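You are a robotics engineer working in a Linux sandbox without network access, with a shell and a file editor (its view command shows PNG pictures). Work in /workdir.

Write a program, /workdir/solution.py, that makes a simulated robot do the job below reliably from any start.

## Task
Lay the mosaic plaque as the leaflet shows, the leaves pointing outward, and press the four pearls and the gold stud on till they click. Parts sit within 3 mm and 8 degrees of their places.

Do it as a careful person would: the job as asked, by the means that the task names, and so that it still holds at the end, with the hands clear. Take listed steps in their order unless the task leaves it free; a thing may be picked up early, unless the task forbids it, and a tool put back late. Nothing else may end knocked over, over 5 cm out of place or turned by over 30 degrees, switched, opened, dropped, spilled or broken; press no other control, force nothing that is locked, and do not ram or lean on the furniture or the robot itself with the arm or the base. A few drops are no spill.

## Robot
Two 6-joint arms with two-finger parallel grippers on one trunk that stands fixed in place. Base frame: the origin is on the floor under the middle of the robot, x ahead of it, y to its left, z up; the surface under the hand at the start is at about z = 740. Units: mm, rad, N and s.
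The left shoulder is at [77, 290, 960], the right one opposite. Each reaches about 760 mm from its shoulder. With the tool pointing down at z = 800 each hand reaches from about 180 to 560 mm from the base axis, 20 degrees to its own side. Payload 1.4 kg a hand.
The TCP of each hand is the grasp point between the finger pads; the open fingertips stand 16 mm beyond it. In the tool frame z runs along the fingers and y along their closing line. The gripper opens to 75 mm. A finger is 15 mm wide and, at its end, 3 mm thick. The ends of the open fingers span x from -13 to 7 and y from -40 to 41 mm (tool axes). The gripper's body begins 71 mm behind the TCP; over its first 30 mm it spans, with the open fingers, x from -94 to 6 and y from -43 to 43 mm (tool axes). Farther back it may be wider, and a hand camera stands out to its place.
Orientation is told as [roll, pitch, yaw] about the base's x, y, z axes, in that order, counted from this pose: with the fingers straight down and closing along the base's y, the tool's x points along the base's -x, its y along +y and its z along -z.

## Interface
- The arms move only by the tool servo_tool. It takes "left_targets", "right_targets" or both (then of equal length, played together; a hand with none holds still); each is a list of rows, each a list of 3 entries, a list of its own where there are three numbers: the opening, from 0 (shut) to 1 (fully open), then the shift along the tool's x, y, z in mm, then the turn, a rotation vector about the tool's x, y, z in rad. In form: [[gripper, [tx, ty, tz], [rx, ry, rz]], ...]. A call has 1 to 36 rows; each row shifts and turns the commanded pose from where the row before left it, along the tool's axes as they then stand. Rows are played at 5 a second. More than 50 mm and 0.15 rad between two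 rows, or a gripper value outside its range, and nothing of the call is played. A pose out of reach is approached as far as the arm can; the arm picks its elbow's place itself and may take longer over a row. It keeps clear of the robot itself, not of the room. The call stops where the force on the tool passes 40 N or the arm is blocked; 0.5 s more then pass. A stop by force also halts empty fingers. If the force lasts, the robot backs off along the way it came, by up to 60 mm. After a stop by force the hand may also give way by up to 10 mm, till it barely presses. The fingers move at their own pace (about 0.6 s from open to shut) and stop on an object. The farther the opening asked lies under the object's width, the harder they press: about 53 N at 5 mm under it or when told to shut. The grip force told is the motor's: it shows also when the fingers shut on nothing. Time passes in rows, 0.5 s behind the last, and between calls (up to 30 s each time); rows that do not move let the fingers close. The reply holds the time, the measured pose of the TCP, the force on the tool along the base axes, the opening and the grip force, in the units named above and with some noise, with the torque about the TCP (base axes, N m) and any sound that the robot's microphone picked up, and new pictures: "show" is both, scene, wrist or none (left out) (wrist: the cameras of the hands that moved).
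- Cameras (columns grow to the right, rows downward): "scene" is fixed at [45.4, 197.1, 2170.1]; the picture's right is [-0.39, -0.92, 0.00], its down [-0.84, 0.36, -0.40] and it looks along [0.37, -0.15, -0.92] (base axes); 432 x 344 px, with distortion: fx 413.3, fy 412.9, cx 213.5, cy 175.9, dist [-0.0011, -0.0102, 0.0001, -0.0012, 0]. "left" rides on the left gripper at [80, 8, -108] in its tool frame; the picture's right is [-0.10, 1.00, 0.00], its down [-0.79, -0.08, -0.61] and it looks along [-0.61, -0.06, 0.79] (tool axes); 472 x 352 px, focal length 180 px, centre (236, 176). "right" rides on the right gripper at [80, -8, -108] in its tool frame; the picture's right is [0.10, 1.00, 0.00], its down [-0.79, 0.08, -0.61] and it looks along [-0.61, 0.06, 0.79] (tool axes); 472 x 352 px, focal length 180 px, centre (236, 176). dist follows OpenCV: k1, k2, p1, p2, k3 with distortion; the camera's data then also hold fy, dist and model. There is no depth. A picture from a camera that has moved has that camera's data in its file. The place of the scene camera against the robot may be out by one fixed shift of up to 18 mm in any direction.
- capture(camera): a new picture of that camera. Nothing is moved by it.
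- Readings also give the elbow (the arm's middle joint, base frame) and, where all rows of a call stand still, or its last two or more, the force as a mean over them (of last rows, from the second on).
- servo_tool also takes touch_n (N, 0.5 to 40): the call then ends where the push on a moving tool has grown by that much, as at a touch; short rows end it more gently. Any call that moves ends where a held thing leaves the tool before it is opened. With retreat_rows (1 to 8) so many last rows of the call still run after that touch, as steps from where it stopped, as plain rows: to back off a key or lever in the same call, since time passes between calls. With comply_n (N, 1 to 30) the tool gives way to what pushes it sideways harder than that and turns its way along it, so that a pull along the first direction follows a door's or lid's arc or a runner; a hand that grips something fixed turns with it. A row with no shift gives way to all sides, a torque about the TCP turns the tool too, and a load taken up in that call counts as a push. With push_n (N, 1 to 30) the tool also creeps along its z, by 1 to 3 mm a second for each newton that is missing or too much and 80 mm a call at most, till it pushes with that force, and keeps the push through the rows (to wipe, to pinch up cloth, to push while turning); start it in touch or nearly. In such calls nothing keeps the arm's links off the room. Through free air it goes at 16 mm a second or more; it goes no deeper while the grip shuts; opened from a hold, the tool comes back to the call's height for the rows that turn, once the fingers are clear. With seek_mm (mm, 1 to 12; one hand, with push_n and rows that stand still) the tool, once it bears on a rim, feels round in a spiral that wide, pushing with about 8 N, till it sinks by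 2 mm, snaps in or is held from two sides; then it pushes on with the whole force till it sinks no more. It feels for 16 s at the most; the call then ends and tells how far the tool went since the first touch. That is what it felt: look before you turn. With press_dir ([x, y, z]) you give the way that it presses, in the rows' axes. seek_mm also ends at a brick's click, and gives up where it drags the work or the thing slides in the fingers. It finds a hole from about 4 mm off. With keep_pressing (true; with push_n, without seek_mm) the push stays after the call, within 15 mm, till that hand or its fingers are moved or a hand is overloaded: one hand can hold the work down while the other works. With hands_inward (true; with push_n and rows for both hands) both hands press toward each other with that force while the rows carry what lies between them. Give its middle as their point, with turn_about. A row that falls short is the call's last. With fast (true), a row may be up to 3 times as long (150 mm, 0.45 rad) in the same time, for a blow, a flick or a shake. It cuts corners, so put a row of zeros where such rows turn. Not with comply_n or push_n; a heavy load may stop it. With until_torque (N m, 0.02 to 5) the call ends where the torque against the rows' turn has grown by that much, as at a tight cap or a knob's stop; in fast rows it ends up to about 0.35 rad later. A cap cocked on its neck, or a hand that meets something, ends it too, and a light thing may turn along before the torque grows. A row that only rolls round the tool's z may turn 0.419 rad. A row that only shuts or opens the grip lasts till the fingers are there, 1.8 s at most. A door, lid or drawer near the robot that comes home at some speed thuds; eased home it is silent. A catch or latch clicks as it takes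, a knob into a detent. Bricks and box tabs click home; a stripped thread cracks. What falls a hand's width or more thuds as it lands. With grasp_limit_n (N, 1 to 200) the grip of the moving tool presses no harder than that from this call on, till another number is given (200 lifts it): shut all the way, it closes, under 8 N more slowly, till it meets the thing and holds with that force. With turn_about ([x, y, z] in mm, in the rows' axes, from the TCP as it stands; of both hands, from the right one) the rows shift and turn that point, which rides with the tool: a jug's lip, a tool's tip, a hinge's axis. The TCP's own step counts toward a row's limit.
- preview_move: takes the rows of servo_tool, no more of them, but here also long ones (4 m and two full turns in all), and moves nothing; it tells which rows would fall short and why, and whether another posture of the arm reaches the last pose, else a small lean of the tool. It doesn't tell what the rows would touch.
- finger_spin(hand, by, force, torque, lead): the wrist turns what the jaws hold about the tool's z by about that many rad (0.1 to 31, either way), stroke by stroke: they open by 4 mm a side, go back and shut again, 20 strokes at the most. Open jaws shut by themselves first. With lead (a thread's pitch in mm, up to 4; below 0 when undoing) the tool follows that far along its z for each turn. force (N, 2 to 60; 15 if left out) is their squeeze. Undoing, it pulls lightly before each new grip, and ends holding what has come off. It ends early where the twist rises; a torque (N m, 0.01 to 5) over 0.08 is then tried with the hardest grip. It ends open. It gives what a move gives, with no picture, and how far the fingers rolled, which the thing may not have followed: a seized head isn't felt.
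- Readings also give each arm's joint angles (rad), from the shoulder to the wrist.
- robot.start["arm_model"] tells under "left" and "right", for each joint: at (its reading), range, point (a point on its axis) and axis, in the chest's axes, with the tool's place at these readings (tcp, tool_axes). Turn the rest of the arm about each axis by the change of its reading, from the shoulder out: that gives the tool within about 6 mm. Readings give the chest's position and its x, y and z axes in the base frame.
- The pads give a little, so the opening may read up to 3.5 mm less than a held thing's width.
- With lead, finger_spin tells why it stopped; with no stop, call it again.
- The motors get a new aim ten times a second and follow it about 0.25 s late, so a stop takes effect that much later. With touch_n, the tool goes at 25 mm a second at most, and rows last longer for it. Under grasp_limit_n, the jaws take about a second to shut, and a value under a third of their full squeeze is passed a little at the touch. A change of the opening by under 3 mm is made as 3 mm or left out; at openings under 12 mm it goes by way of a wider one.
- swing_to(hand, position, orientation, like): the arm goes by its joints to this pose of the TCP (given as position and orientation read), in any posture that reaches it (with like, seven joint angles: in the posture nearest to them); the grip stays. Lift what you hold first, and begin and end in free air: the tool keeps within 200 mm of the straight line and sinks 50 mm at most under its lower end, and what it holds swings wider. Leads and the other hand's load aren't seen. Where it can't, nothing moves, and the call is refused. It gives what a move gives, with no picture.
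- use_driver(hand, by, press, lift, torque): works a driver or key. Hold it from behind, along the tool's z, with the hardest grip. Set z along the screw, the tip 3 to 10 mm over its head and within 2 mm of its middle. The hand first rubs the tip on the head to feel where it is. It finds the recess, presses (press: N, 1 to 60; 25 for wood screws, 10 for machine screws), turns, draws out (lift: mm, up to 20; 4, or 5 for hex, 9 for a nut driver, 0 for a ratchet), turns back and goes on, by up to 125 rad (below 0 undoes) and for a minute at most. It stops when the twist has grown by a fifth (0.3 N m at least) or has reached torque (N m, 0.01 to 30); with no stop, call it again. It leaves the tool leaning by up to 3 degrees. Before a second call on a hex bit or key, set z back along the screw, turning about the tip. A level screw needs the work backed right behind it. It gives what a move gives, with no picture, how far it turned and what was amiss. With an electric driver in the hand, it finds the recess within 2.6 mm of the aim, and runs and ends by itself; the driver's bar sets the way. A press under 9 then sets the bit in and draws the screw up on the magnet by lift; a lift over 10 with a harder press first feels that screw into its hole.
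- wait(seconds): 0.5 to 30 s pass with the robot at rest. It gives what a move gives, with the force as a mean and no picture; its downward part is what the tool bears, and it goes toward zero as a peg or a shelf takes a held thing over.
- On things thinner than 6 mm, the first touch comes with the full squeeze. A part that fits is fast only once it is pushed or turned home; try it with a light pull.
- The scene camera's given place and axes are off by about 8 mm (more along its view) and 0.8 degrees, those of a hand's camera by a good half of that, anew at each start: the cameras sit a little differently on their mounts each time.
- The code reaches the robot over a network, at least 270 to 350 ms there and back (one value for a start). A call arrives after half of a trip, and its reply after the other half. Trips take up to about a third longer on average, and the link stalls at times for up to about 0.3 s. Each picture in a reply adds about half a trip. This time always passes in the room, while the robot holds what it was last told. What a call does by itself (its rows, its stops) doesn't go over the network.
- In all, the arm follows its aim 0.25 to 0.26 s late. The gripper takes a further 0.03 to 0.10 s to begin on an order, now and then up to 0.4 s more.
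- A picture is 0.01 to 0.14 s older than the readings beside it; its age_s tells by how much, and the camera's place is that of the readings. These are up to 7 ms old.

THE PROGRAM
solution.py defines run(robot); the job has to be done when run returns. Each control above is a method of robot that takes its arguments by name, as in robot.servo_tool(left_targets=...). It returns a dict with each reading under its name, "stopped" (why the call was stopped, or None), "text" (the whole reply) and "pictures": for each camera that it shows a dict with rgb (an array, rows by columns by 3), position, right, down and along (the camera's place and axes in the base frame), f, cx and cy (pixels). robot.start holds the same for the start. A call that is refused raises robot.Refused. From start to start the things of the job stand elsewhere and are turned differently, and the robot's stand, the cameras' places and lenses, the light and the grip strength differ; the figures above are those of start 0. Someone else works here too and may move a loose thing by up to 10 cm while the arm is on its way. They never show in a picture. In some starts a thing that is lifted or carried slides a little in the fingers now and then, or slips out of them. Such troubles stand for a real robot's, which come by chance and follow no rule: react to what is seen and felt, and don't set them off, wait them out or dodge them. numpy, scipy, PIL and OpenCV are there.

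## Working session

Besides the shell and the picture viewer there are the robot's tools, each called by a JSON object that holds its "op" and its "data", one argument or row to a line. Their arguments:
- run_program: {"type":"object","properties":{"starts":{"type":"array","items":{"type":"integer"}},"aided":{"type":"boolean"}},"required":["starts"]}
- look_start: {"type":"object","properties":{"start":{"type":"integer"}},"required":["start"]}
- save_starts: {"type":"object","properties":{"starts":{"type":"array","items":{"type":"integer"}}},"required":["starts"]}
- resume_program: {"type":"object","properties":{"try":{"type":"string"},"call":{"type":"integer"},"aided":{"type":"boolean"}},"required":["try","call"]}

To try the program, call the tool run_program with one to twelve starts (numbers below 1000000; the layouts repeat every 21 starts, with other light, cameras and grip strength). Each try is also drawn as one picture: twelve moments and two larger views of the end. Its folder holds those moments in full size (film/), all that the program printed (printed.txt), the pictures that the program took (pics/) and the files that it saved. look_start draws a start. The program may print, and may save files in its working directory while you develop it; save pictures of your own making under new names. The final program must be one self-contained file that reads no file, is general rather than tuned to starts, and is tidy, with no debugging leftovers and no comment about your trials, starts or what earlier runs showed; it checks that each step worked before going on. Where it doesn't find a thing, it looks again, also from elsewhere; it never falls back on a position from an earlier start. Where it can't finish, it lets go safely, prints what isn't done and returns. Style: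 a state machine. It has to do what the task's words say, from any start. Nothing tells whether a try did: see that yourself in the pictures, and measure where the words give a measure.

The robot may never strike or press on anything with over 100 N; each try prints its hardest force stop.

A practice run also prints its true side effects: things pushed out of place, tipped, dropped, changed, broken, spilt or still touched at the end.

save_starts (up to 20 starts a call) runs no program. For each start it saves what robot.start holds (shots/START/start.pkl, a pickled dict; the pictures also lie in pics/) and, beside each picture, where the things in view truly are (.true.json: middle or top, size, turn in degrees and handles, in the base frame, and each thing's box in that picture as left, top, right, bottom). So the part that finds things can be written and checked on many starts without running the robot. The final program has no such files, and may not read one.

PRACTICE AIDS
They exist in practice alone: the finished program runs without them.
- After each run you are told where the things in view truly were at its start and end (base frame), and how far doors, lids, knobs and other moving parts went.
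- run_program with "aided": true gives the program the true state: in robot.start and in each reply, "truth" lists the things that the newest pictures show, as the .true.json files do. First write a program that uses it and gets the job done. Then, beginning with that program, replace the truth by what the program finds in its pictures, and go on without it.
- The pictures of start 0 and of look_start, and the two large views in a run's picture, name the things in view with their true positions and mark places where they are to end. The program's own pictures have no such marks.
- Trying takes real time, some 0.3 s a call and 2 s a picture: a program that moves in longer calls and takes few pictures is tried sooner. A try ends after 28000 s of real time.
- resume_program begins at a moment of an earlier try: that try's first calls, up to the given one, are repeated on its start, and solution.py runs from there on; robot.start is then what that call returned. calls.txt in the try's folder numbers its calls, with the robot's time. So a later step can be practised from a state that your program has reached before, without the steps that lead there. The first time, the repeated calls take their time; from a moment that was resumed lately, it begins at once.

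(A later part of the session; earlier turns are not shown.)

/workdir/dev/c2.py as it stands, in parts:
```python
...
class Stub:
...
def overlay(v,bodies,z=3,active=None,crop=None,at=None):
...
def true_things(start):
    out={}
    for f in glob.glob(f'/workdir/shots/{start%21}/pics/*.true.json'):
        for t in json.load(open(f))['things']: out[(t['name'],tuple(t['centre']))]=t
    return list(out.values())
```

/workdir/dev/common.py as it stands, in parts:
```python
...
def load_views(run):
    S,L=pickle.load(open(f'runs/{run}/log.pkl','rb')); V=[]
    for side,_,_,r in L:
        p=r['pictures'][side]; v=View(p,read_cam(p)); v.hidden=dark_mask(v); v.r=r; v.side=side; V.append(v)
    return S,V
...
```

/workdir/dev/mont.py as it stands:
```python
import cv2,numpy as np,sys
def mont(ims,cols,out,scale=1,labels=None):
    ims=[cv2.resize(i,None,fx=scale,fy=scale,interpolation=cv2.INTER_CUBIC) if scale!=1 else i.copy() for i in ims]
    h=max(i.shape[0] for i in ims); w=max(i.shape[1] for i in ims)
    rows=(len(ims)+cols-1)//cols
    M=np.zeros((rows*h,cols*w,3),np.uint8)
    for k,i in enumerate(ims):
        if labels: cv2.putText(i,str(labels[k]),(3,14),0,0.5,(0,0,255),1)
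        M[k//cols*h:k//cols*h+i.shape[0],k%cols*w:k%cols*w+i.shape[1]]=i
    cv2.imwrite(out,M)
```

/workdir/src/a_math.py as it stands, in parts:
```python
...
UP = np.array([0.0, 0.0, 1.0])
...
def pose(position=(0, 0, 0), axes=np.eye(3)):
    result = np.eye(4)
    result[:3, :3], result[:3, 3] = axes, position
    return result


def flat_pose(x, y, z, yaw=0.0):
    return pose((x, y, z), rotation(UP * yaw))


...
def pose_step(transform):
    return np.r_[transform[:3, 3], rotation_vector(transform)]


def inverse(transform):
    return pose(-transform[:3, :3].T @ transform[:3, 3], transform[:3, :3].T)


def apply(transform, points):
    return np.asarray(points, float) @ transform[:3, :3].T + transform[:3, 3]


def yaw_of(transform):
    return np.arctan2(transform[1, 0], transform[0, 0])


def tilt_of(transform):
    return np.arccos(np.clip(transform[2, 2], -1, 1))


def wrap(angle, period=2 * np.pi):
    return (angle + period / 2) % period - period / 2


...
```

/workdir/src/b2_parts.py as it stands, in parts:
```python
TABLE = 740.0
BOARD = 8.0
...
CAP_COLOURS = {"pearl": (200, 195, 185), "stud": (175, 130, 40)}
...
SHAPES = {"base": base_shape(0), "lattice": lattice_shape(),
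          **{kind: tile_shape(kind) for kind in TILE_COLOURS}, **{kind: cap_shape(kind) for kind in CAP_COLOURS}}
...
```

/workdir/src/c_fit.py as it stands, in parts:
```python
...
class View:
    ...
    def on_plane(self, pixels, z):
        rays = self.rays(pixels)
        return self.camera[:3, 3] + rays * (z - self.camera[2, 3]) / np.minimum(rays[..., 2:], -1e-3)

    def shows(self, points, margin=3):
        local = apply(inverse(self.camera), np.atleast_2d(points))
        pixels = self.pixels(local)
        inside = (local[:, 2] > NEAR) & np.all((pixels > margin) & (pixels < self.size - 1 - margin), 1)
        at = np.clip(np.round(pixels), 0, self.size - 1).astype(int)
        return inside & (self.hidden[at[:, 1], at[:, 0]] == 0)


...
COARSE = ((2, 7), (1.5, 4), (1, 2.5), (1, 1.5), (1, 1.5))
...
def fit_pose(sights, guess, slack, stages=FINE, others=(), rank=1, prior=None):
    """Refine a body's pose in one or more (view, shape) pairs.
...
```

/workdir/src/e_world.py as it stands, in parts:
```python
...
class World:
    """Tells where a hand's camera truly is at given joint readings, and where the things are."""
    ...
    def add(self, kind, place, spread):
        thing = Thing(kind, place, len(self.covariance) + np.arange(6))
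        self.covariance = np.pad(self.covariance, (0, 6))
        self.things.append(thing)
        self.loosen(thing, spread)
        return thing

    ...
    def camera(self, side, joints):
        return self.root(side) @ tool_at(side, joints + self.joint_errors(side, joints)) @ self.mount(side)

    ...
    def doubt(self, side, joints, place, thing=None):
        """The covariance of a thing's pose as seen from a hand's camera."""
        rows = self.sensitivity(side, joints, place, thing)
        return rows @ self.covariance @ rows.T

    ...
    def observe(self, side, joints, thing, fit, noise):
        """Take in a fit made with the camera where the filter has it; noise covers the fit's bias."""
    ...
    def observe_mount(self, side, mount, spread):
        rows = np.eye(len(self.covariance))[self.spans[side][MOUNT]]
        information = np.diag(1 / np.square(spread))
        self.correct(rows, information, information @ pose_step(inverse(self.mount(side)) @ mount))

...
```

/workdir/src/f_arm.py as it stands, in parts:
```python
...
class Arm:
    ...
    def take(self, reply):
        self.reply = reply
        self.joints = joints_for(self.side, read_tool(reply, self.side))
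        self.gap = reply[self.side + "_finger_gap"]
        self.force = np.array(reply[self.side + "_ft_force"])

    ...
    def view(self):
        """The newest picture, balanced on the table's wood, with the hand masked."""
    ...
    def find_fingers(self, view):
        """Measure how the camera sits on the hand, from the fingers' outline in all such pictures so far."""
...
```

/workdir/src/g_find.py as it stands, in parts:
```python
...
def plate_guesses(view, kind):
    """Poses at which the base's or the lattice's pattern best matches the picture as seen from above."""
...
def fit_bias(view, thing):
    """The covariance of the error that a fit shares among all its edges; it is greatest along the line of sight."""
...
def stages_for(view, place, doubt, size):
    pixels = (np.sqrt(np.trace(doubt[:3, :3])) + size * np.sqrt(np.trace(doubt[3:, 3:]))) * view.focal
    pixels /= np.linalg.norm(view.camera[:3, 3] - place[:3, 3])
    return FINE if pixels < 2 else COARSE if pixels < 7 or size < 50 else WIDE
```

View /workdir/v/a.png

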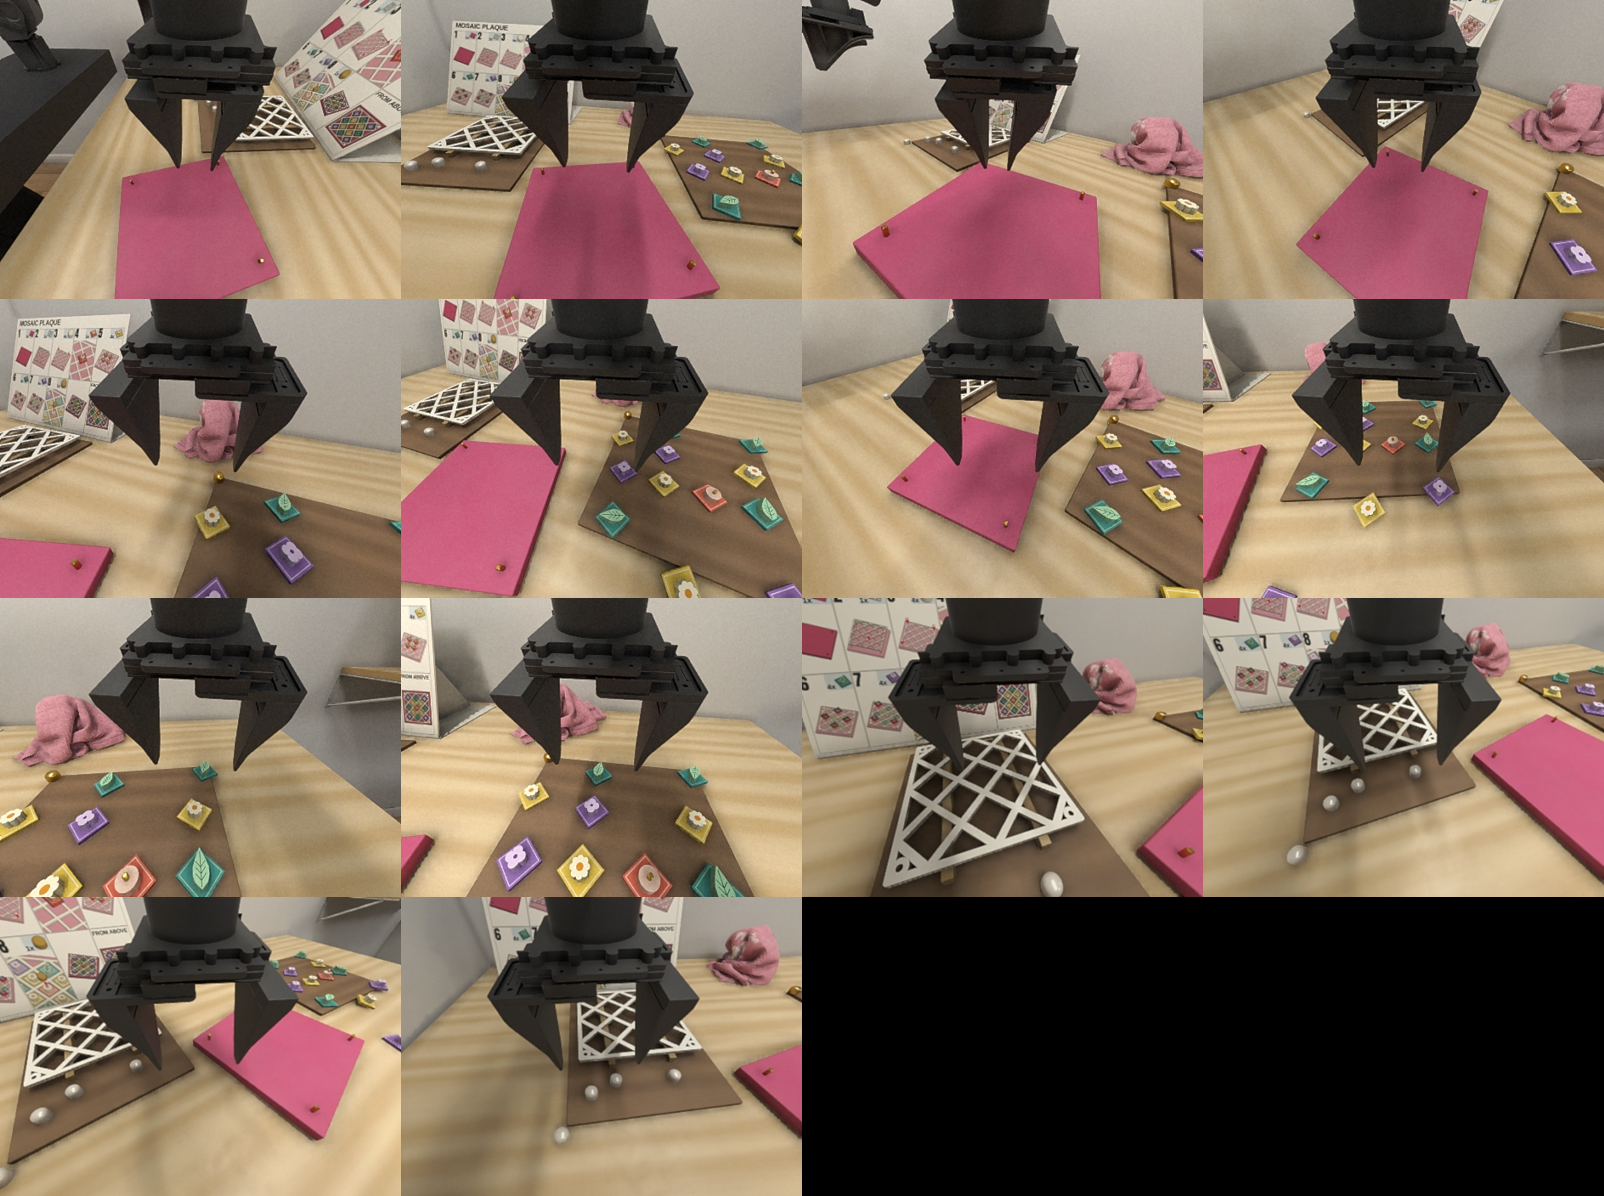

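```bash
cd /workdir && cat >> src/g_find.py <<'E'


# For each small part: the range of hue in degrees, of saturation, and of the area that it shows in square mm.
BLOBS = {"leaf": ((95, 205), (0.15, 1), (150, 1800)), "clover": ((245, 312), (0.08, 1), (150, 1800)),
         "pegged": ((-6, 19), (0.42, 1), (110, 1500)), "daisy": ((44, 66), (0.45, 1), (110, 1500)),
         "stud": ((26, 54), (0.6, 1), (70, 380)), "pearl": ((-30, 330), (0, 0.24), (70, 380))}


def blob_points(view, kind):
    """Places on the table that show about the colour and the size of a small part."""
    hues, saturations, areas = BLOBS[kind]
    hue, saturation, value = cv2.split(cv2.cvtColor(cv2.GaussianBlur(view.rgb, (0, 0), 0.8), cv2.COLOR_RGB2HSV))
    mask = (((hue - hues[0]) % 360 <= hues[1] - hues[0]) & (saturation >= saturations[0]) & (saturation <= saturations[1])
            & (value > (95 if kind == "pearl" else 55)) & (view.hidden == 0)).astype(np.uint8)
    mask = cv2.morphologyEx(mask, cv2.MORPH_OPEN, np.ones((2, 2), np.uint8))
    mask = cv2.morphologyEx(mask, cv2.MORPH_CLOSE, np.ones((3, 3) if kind == "pearl" else (5, 5), np.uint8))
    points = []
    for contour in cv2.findContours(mask, cv2.RETR_EXTERNAL, cv2.CHAIN_APPROX_NONE)[0]:
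        moments = cv2.moments(cv2.convexHull(contour))
        if moments["m00"] < 12:
            continue
        pixel = np.array([moments["m10"], moments["m01"]]) / moments["m00"] - 1
        point = view.on_plane(pixel, TABLE + BOARD + 3)
        local = apply(inverse(view.camera), point)
        area = (moments["m00"] + len(contour) / 2) * local[2] ** 3 / np.linalg.norm(local) / view.focal ** 2
        if areas[0] < area < areas[1] and np.linalg.norm(local) < 420:
            points.append(point)
    return points


def small_part_fit(view, kind, point):
    """The best fit of a small part that stands about upright near the point."""
    sights, slack = [(view, SHAPES[kind])], (5, 5, 4, 0.12, 0.12, 0.4)
    if kind in CAP_COLOURS:
        return fit_pose(sights, pose(point - 7 * UP), slack, COARSE[1:])
    fits = [fit_pose(sights, flat_pose(*point - 4 * UP, yaw), slack, COARSE[:3]) for yaw in np.radians([0, 30, 60])]
    best = min(fits, key=lambda fit: fit.misfit).pose
    turns = range(4 if kind == "leaf" else 1)
    return min((fit_pose(sights, best @ flat_pose(0, 0, 0, k * np.pi / 2), slack, COARSE[1:]) for k in turns),
               key=lambda fit: fit.misfit)
E
cat > dev/t13.py <<'E'
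from c2 import *
def track(W,v,t,guess=None):
    d=W.doubt(v.arm.side,v.joints,t.pose,t); f=fit_pose([(v,t.shape)],t.pose if guess is None else guess,4*d+np.diag([.5,.5,.5,.005,.005,.005])**2,stages_for(v,t.pose,d,100),prior=t.pose)
    e=pose_step(inverse(t.pose)@f.pose); m=e@np.linalg.solve(d+fit_bias(v,t),e)
    if f.score>.7 and m<40: W.observe(v.arm.side,v.joints,t,f,fit_bias(v,t)); v.camera=W.camera(v.arm.side,v.joints)
    elif guess is None and v.tag=='cal':
        g=plate_guesses(v,'base')[0]; g=g@flat_pose(0,0,0,np.round((yaw_of(t.pose)-yaw_of(g))/(np.pi/2))*np.pi/2); return track(W,v,t,g)
    return f,e,m
def replay(run,verbose=False):
    S,L=pickle.load(open(f'runs/{run}/log.pkl','rb')); W=World(); arms={s:Arm(Stub(S),s,W) for s in('left','right')}; base=None; V=[]
    for i,(tag,side,r) in enumerate(L):
        A=arms[side]; A.take(r); v=A.view(); v.tag=tag; ff=A.find_fingers(v) if tag=='cal' else None
        if tag=='cal' and (i==0 or L[i-1][1]!=side): W.observe_mount(side,A.mount,[1,1,1.5,.01,.01,.01]); v.camera=W.camera(side,v.joints)
        if base is None: base=W.add('base',plate_guesses(v,'base')[0],[30,30,.01,.001,.001,.2])
        if v.shows(base.position)[0]:
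            f,e,m=track(W,v,base)
            if verbose: print(tag,side[0],'%.2f'%f.score,e[:3],e[3:]*1e3,'%.0f'%m)
        V.append(v)
    return W,arms,base,V
if __name__=='__main__':
  caps=[];lab=[];bad=[];blab=[]
  for s in (1,2,3,5,7,14,17,18):
    W,arms,base,V=replay(f'011_start{s}'); T=true_things(s); b=[t for t in T if 'base' in t['name']][0]
    yb=np.radians(b['yaw']); G=flat_pose(*b['centre'][:2],758,yaw_of(base.pose)+wrap(yb-yaw_of(base.pose),np.pi/2))@inverse(base.pose)
    tiles=[t for t in T if 'tile' in t['name']]; got=np.zeros(len(tiles),int); errs=[]; t0=time.time()
    for v in V:
        if v.tag!='survey': continue
        for kind in BLOBS:
            for p in blob_points(v,kind):
                f=small_part_fit(v,kind,p); P=G@f.pose; dist=np.linalg.norm(v.camera[:3,3]-p)
                if kind in CAP_COLOURS:
                    if dist<260: caps.append(overlay(v,[(SHAPES[kind],f.pose,1)],3,crop=110)); lab.append('%d %s %.2f %d'%(s,kind[0],f.score,f.count))
                    continue
                c=apply(P,[0,0,8]); k=int(np.argmin([np.linalg.norm(c-t['centre']) for t in tiles])); t=tiles[k]
                ok=kind in t['name'] and np.linalg.norm((c-t['centre'])[:2])<15; dy=np.degrees(wrap(yaw_of(P)-np.radians(t['yaw']+90),2*np.pi if kind=='leaf' else np.pi/2)); ok&=abs(dy)<12
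                if ok and f.score>.6: got[k]+=1; errs.append([*(c-t['centre']),dy,np.degrees(tilt_of(P))-t['tilt'],f.score])
                if ok!=(f.score>.6): bad.append(overlay(v,[(SHAPES[kind],f.pose,1)],2,crop=110)); blab.append('%d %s %.2f %d'%(s,kind[0],f.score,ok))
    print(s,got,np.mean(errs,0),np.std(errs,0),'%.0fs'%(time.time()-t0))
  mont(caps,15,'v/a.png',1,lab); mont(bad,12,'v/b.png',1,blab)
E
python3 dev/t13.py
```

```text
1 [5 1 4 4 3 4 4 3 3 1 4 6 5] [ 6.37  1.22 -2.05  0.5   1.81  0.91] [2.5  2.42 2.32 0.92 2.26 0.06] 6s
2 [3 2 4 5 2 2 5 4 0 2 4 4 4] [ 3.17  1.16 -4.47  0.1   1.77  0.91] [2.05 2.23 2.   0.87 3.68 0.06] 6s
3 [4 0 3 5 2 2 5 4 1 2 3 5 3] [ 1.35  0.65 -3.65 -0.53  1.19  0.88] [2.67 2.03 2.97 1.55 1.65 0.07] 5s
5 [3 1 3 4 0 4 4 5 3 1 3 3 1] [ 1.27 -3.18 -3.08 -0.01  1.64  0.91] [2.37 2.22 2.23 1.6  3.44 0.06] 5s
7 [5 1 4 4 1 4 5 4 1 2 4 5 5] [ 1.74 -2.11 -2.4  -0.44  1.82  0.92] [2.82 1.75 2.99 1.66 3.33 0.04] 5s
14 [5 1 5 6 3 3 2 3 2 1 5 5 5] [ 3.85  0.6  -3.29  0.42  1.85  0.92] [2.21 2.07 1.83 0.9  2.15 0.07] 5s
17 [3 1 4 5 3 3 2 3 0 1 4 6 4] [ 2.69 -1.9  -2.16 -0.38  1.45  0.93] [1.98 1.97 2.51 0.64 0.63 0.04] 6s
18 [4 3 4 6 3 3 3 5 3 1 4 5 4] [ 2.75  0.43 -2.31 -0.1   1.37  0.91] [2.63 2.41 2.61 1.26 1.03 0.07] 6s
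```

View /workdir/v/a.png

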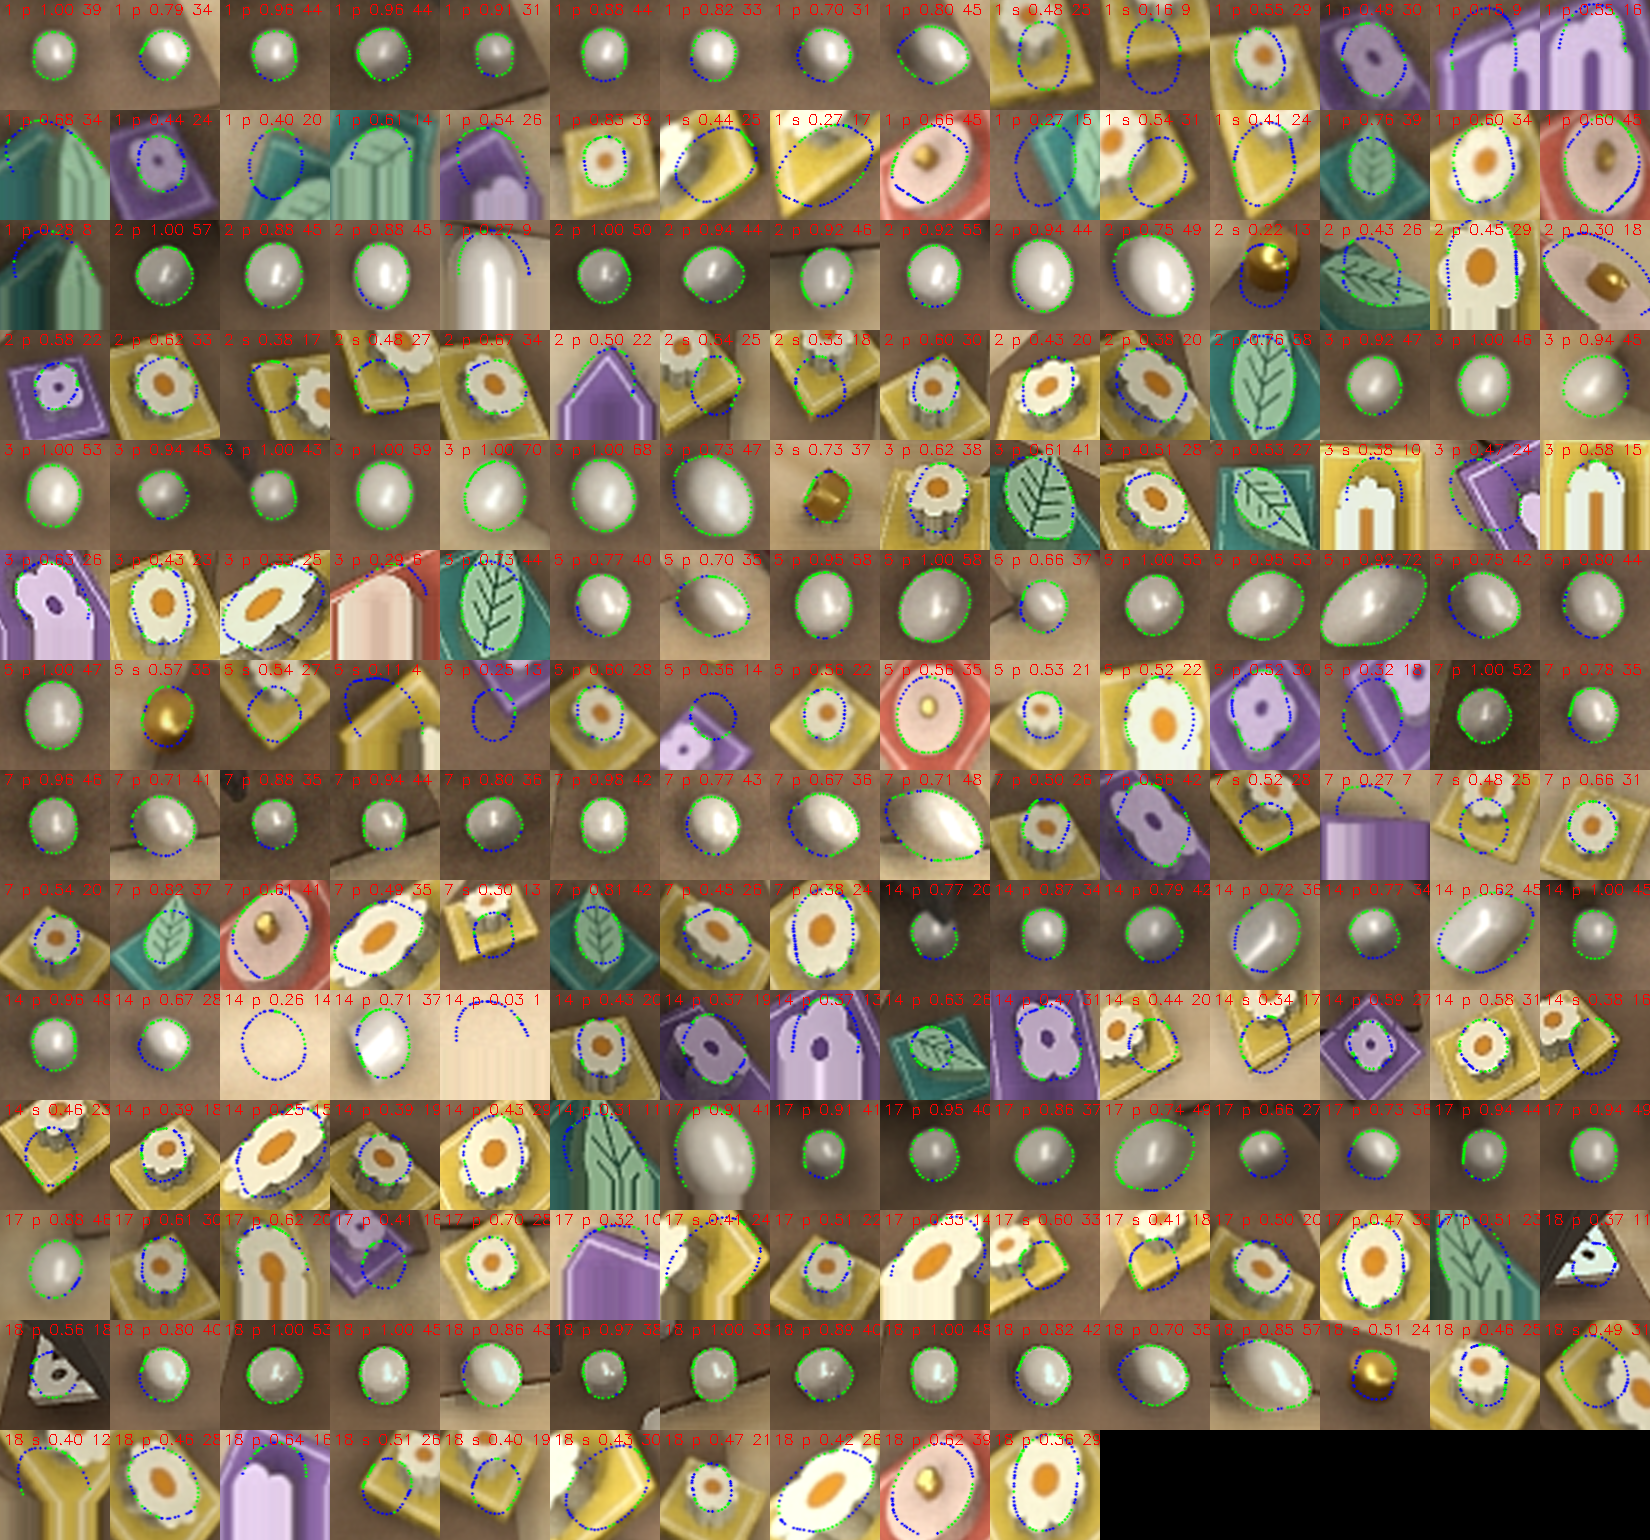

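View /workdir/v/b.png

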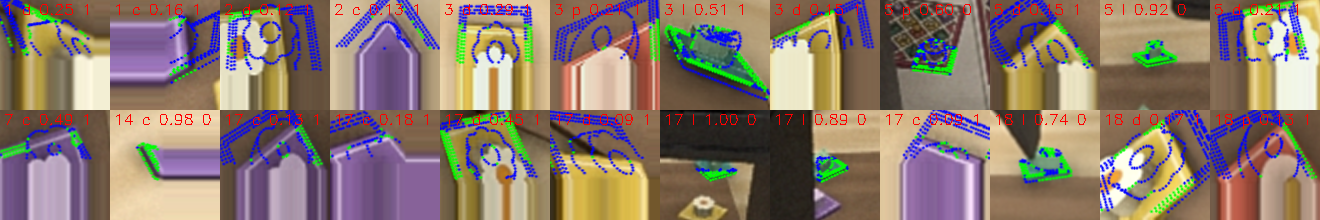

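```bash
cd /workdir && ls && ls src dev exp runs && cat build.sh && wc -l src/*
```

```text
__pycache__
build.sh
dev
exp
pics
runs
shots
solution.py
src
start0
truth.txt
v
dev:
c2.py
cal.pkl
common.py
fingers.pkl
kin.py
lib0.py
lib1.py
mont.py
parts0.py
plot.py
t1.py
t10.py
t11.py
t12.py
t13.py
t2.py
t3.py
t4.py
t5.py
t6.py
t7.py
t8.py
t9.py
tiles.pkl

exp:
e1.py
e2.py
e3.py
e4.py

runs:
002_start1
003_start0
004_start0
005_start0
005_start1
005_start2
006_start0
006_start15
006_start4
007_start3
007_start9
008_start0
008_start3
009_start3
010_start0
011_start1
011_start14
011_start17
011_start18
011_start2
011_start3
011_start5
011_start7

src:
a_math.py
b2_parts.py
b_shape.py
c_fit.py
d_kin.py
e_world.py
f_arm.py
g_find.py
#!/bin/sh
# usage: build.sh [extra files]
cat src/a_math.py src/b_shape.py src/b2_parts.py src/c_fit.py src/d_kin.py src/e_world.py src/f_arm.py src/g_*.py $(ls src/[h-z]_*.py 2>/dev/null) "$@" > solution.py
python3 -m py_compile solution.py
   74 src/a_math.py
  105 src/b2_parts.py
   98 src/b_shape.py
  254 src/c_fit.py
   62 src/d_kin.py
  150 src/e_world.py
  141 src/f_arm.py
   97 src/g_find.py
  981 total
```

```bash
cd /workdir && cat src/a_math.py src/b_shape.py src/b2_parts.py
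```

```text
import copy

import cv2
import numpy as np
from scipy.optimize import least_squares
from scipy.spatial.transform import Rotation

cv2.setNumThreads(1)

# ---------------------------------------------------------------------------
# Poses: 4 x 4 matrices, in mm and rad
# ---------------------------------------------------------------------------

UP = np.array([0.0, 0.0, 1.0])
DOWN_AXES = np.diag([-1.0, 1.0, -1.0])


def rotation(vector):
    return cv2.Rodrigues(np.asarray(vector, float))[0]


def rotation_vector(matrix):
    return Rotation.from_matrix(matrix[:3, :3]).as_rotvec()


def pose(position=(0, 0, 0), axes=np.eye(3)):
    result = np.eye(4)
    result[:3, :3], result[:3, 3] = axes, position
    return result


def flat_pose(x, y, z, yaw=0.0):
    return pose((x, y, z), rotation(UP * yaw))


def step_pose(step):
    """The pose of a small step: three shifts, then a rotation vector."""
    return pose(step[:3], rotation(step[3:6]))


def pose_step(transform):
    return np.r_[transform[:3, 3], rotation_vector(transform)]


def inverse(transform):
    return pose(-transform[:3, :3].T @ transform[:3, 3], transform[:3, :3].T)


def apply(transform, points):
    return np.asarray(points, float) @ transform[:3, :3].T + transform[:3, 3]


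def yaw_of(transform):
    return np.arctan2(transform[1, 0], transform[0, 0])


def tilt_of(transform):
    return np.arccos(np.clip(transform[2, 2], -1, 1))


def wrap(angle, period=2 * np.pi):
    return (angle + period / 2) % period - period / 2


def unit(vector):
    return vector / (np.linalg.norm(vector, axis=-1, keepdims=True) + 1e-12)



def twist_map(place):
    """The matrix that turns a small step in a pose's axes into a shift and a turn about the origin."""
    result = np.kron(np.eye(2), place[:3, :3])
    result[:3, 3:] = np.cross(place[:3, 3], place[:3, :3].T).T
    return result

# ---------------------------------------------------------------------------
# Shapes of the parts
# ---------------------------------------------------------------------------

class Shape:
    """Coloured faces, with points along their edges for matching against a picture."""

    def __init__(self, spacing, wall_shade=0.6):
        self.spacing, self.wall_shade = spacing, wall_shade
        self.vertices, self.faces, self.paints = [], [], {}

    def face(self, outlines, normal, colour, layer, surface=None):
        """Faces of one surface blend into each other; higher layers hide lower ones."""
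        loops = []
        for outline in outlines:
            loops.append(len(self.vertices) + np.arange(len(outline)))
            self.vertices.extend(outline)
        rise = int(round(2.4 * normal[2]))
        sector = int(round(np.arctan2(normal[1], normal[0]) / (np.pi / 4))) % 8 if normal[2] < 0.95 else -1
        shade = self.wall_shade + (1 - self.wall_shade) * max(rise, 0) / 2
        paint = self.paints.setdefault((colour, sector, rise), (len(self.paints), np.array(colour) * shade))[0]
        self.faces.append((loops, normal, paint, layer, surface or ("own", len(self.faces))))

    def decal(self, outlines, z, colour, layer):
        self.face([np.c_[o, np.full(len(o), z)] for o in outlines], UP, colour, layer)

    def prism(self, outlines, bottom, top, colour, layer, top_layer=None):
        """The first outline is the outer one, the others are holes; all run anticlockwise."""
        for index, outline in enumerate(outlines):
            surface = ("wall", len(self.faces))
            for a, b in zip(outline, np.roll(outline, -1, 0)):
                normal = unit(np.array([b[1] - a[1], a[0] - b[0], 0])) * (-1 if index else 1)
                self.face([[(*a, bottom), (*b, bottom), (*b, top), (*a, top)]], normal, colour, layer, surface)
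        self.decal(outlines, top, colour, top_layer or layer + 1)

    def lathe(self, profile, colour, layer, centre=(0, 0), sides=20):
        """A round body, from (radius, height) pairs that run from its foot to its top."""
        surface = ("lathe", len(self.faces))
        ring = circle(1, sides)
        for (r0, z0), (r1, z1) in zip(profile, profile[1:]):
            for a, b in zip(ring, np.roll(ring, -1, 0)):
                normal = unit(np.r_[unit(a + b) * (z1 - z0), r0 - r1])
                corners = [(*(centre + a * r0), z0), (*(centre + b * r0), z0),
                           (*(centre + b * r1), z1), (*(centre + a * r1), z1)]
                self.face([corners], normal, colour, layer, surface)

    def finish(self):
        self.vertices = np.array(self.vertices, float)
        self.loops = [f[0] for f in self.faces]
        self.normals = np.array([f[1] for f in self.faces])
        self.paint = np.array([f[2] for f in self.faces])
        self.layer = np.array([f[3] for f in self.faces])
        surfaces = {}
        self.surface = np.array([surfaces.setdefault(f[4], len(surfaces)) for f in self.faces])
        self.middles = np.array([self.vertices[loops[0]].mean(0) for loops in self.loops])
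        self.colours = np.array([colour for _, colour in self.paints.values()])
        edges = np.array([(a, b, face) for face, loops in enumerate(self.loops)
                          for loop in loops for a, b in zip(loop, np.roll(loop, -1))])
        spans = self.vertices[edges[:, 1]] - self.vertices[edges[:, 0]]
        lengths = np.linalg.norm(spans, axis=1)
        counts = np.ceil(lengths / self.spacing - 1e-6).astype(int)
        owner = np.repeat(np.arange(len(edges)), counts)
        share = np.concatenate([(np.arange(n) + 0.5) / n for n in counts if n])
        self.edge_ends, self.edge_share = edges[owner, :2], share
        self.edge_points = self.vertices[edges[owner, 0]] + spans[owner] * share[:, None]
        self.edge_spans = spans[owner] / counts[owner, None]
        self.edge_face = edges[owner, 2]
        return self


def circle(radius, sides=20):
    angles = np.arange(sides) * 2 * np.pi / sides
    return radius * np.c_[np.cos(angles), np.sin(angles)]


def square(side):
    return side / 2 * np.array([(1.0, 1), (-1, 1), (-1, -1), (1, -1)])


def diamond(side):
    return circle(side / np.sqrt(2), 4)


def quarter_turns(outline):
    return [np.asarray(outline, float) @ rotation(UP * k * np.pi / 2)[:2, :2].T for k in range(4)]


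def flower(petals, reach, radius, steps):
    """The outline of overlapping round petals whose middles lie at the given reach."""
    half = np.pi / petals
    notch = reach * np.cos(half) + np.sqrt(radius ** 2 - (reach * np.sin(half)) ** 2)
    spread = np.arctan2(notch * np.sin(half), notch * np.cos(half) - reach)
    arc = np.linspace(-spread, spread, steps + 1)[:-1]
    petal = reach + radius * np.exp(1j * arc)
    points = np.concatenate([petal * np.exp(2j * half * k) for k in range(petals)])
    return np.c_[points.real, points.imag]



TABLE = 740.0
BOARD = 8.0
BASE_HEIGHT, BASE_SIDE = 18.0, 203.0
PEG_REACH, PEG_RADIUS, PEG_HEIGHT = 82.0, 2.4, 12.0
LATTICE_SIDE, LATTICE_HEIGHT = 184.0, 5.0
CELL_STEP, CELL_SIDE = 29.7, 34.85
TILE_SIDE, PLATE_HEIGHT, KNOB_HEIGHT = 34.0, 4.0, 16.0
CAP_RADIUS, CAP_HEIGHT = 8.0, 15.0

TILE_COLOURS = {"pegged": ((220, 105, 85), (245, 210, 185)), "daisy": ((215, 190, 70), (238, 238, 215)),
                "leaf": ((65, 150, 140), (160, 215, 170)), "clover": ((150, 110, 185), (228, 210, 235))}
CAP_COLOURS = {"pearl": (200, 195, 185), "stud": (175, 130, 40)}
CELLS = {"pegged": np.zeros((1, 2)), "daisy": square(2 * CELL_STEP),
         "leaf": circle(2 * CELL_STEP, 4), "clover": square(4 * CELL_STEP)}
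PEGS = square(2 * PEG_REACH)


def add_peg(shape, centre, bottom, top, colour):
    shape.lathe([(PEG_RADIUS, bottom), (PEG_RADIUS, top - 1), (PEG_RADIUS - 1, top), (0, top)], colour, 8, centre, 10)


def base_shape(pegs_from):
    """The base has its origin on its top face; all other parts have theirs on their underside."""
    shape = Shape(2.5)
    shape.prism([square(BASE_SIDE)], -14.4, 0, (205, 90, 125), -2)
    for centre in PEGS:
        add_peg(shape, centre, pegs_from, PEG_HEIGHT, (190, 80, 40))
    return shape.finish()


def lattice_shape():
    holes = [diamond(CELL_SIDE) + centre for centres in CELLS.values() for centre in centres]
    tip, frame = 3 * CELL_STEP - CELL_SIDE / np.sqrt(2), 85.9
    for y in (-CELL_STEP, CELL_STEP):
        holes += quarter_turns([(tip, y), (frame, y - frame + tip), (frame, y + frame - tip)])
    notch = np.array([(frame, 67.6), (frame, 75.6), (82, 74.5), (78, 75.5)])
    holes += quarter_turns(notch) + quarter_turns(notch[::-1, ::-1])
    holes += [circle(3, 12) + centre for centre in PEGS]
    corner = LATTICE_SIDE / 2 - 3 + circle(3, 12)[:4]
    shape = Shape(2.5, 0.4)
    shape.prism([np.concatenate(quarter_turns(corner))] + holes, 0, LATTICE_HEIGHT, (235, 233, 220), 0, 4)
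    return shape.finish()


def leaf_outline():
    """The leaf points along +x."""
    half = np.array([(17.5, 0), (12, 3.1), (6, 5.7), (2, 7.3), (-3, 7.8), (-7, 7.15), (-10, 5.8), (-13, 3), (-15.4, 0)])
    return np.r_[half, half[-2:0:-1] * (1, -1)]


KNOBS = {"pegged": circle(10), "daisy": flower(8, 6.7, 3.35, 4), "leaf": leaf_outline(), "clover": flower(4, 5.05, 5.1, 7)}


def tile_shape(kind):
    plate, knob = TILE_COLOURS[kind]
    shape = Shape(1.2)
    shape.prism([diamond(TILE_SIDE)], 0, PLATE_HEIGHT, plate, 1)
    shape.decal([diamond(31.2), diamond(28.8)], PLATE_HEIGHT, tuple(np.add(knob, 1)), 3)
    shape.prism([KNOBS[kind]], PLATE_HEIGHT, KNOB_HEIGHT, knob, 5)
    if kind == "pegged":
        add_peg(shape, (0, 0), KNOB_HEIGHT, KNOB_HEIGHT + 7, CAP_COLOURS["stud"])
    elif kind == "daisy":
        shape.decal([circle(3.6, 12)], KNOB_HEIGHT, (225, 150, 45), 7)
    elif kind == "clover":
        shape.decal([circle(2.2, 10)], KNOB_HEIGHT, plate, 7)
    else:
        vein = np.array([(-0.45, 0), (4.2, -4.6), (4.7, -4.2), (0.45, 0), (4.7, 4.2), (4.2, 4.6)])
        for outline in [square(1) * (27.5, 0.7)] + [vein + (x, 0) for x in (-9, -4, 1)]:
            shape.decal([outline], KNOB_HEIGHT, (90, 140, 110), 7)
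    return shape.finish()


def cap_shape(kind, shoulder=9.5):
    shape = Shape(1.2, 0.75)
    dome = [(CAP_RADIUS * np.cos(a), shoulder + (CAP_HEIGHT - shoulder) * np.sin(a)) for a in np.linspace(0, np.pi / 2, 5)]
    shape.lathe([(0, 0), (CAP_RADIUS, 0)] + dome, CAP_COLOURS[kind], 9)
    return shape.finish()


SHAPES = {"base": base_shape(0), "lattice": lattice_shape(),
          **{kind: tile_shape(kind) for kind in TILE_COLOURS}, **{kind: cap_shape(kind) for kind in CAP_COLOURS}}
COVERED_BASE = base_shape(LATTICE_HEIGHT)

# Cross sections of a finger in tool axes: z, the near and the far x, the outer and the inner y beyond the gap.
FINGER_SECTIONS = ((16, 6.35, -4.37, 2.66, 0), (5, 6.68, -15.27, 4.37, 0.1), (-11.76, 7.11, -29.88, 7.09, 0.92),
                   (-35, 7.47, -50.84, 16.56, 2.39), (-62, 8.0, -81.3, 27.1, 3.5))


def finger_rings(gap):
    return np.array([[[(x, side * (gap / 2 + y), z) for x, y in ((near, inner), (near, outer), (far, outer), (far, inner))]
                      for z, near, far, outer, inner in FINGER_SECTIONS] for side in (-1, 1)])


def finger_shape(gap):
    shape = Shape(1.5, 1.0)
    for rings in finger_rings(gap):
        for a, b in zip(rings, rings[1:]):
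            for k in range(4):
                corners = np.array([a[k - 1], a[k], b[k], b[k - 1]])
                normal = unit(np.cross(corners[2] - corners[0], corners[3] - corners[1]))
                normal *= np.sign(normal @ (corners.mean(0) - (a + b).mean(0) / 2))
                shape.face([corners], normal, (45, 43, 40), 0, "finger")
    return shape.finish()
```

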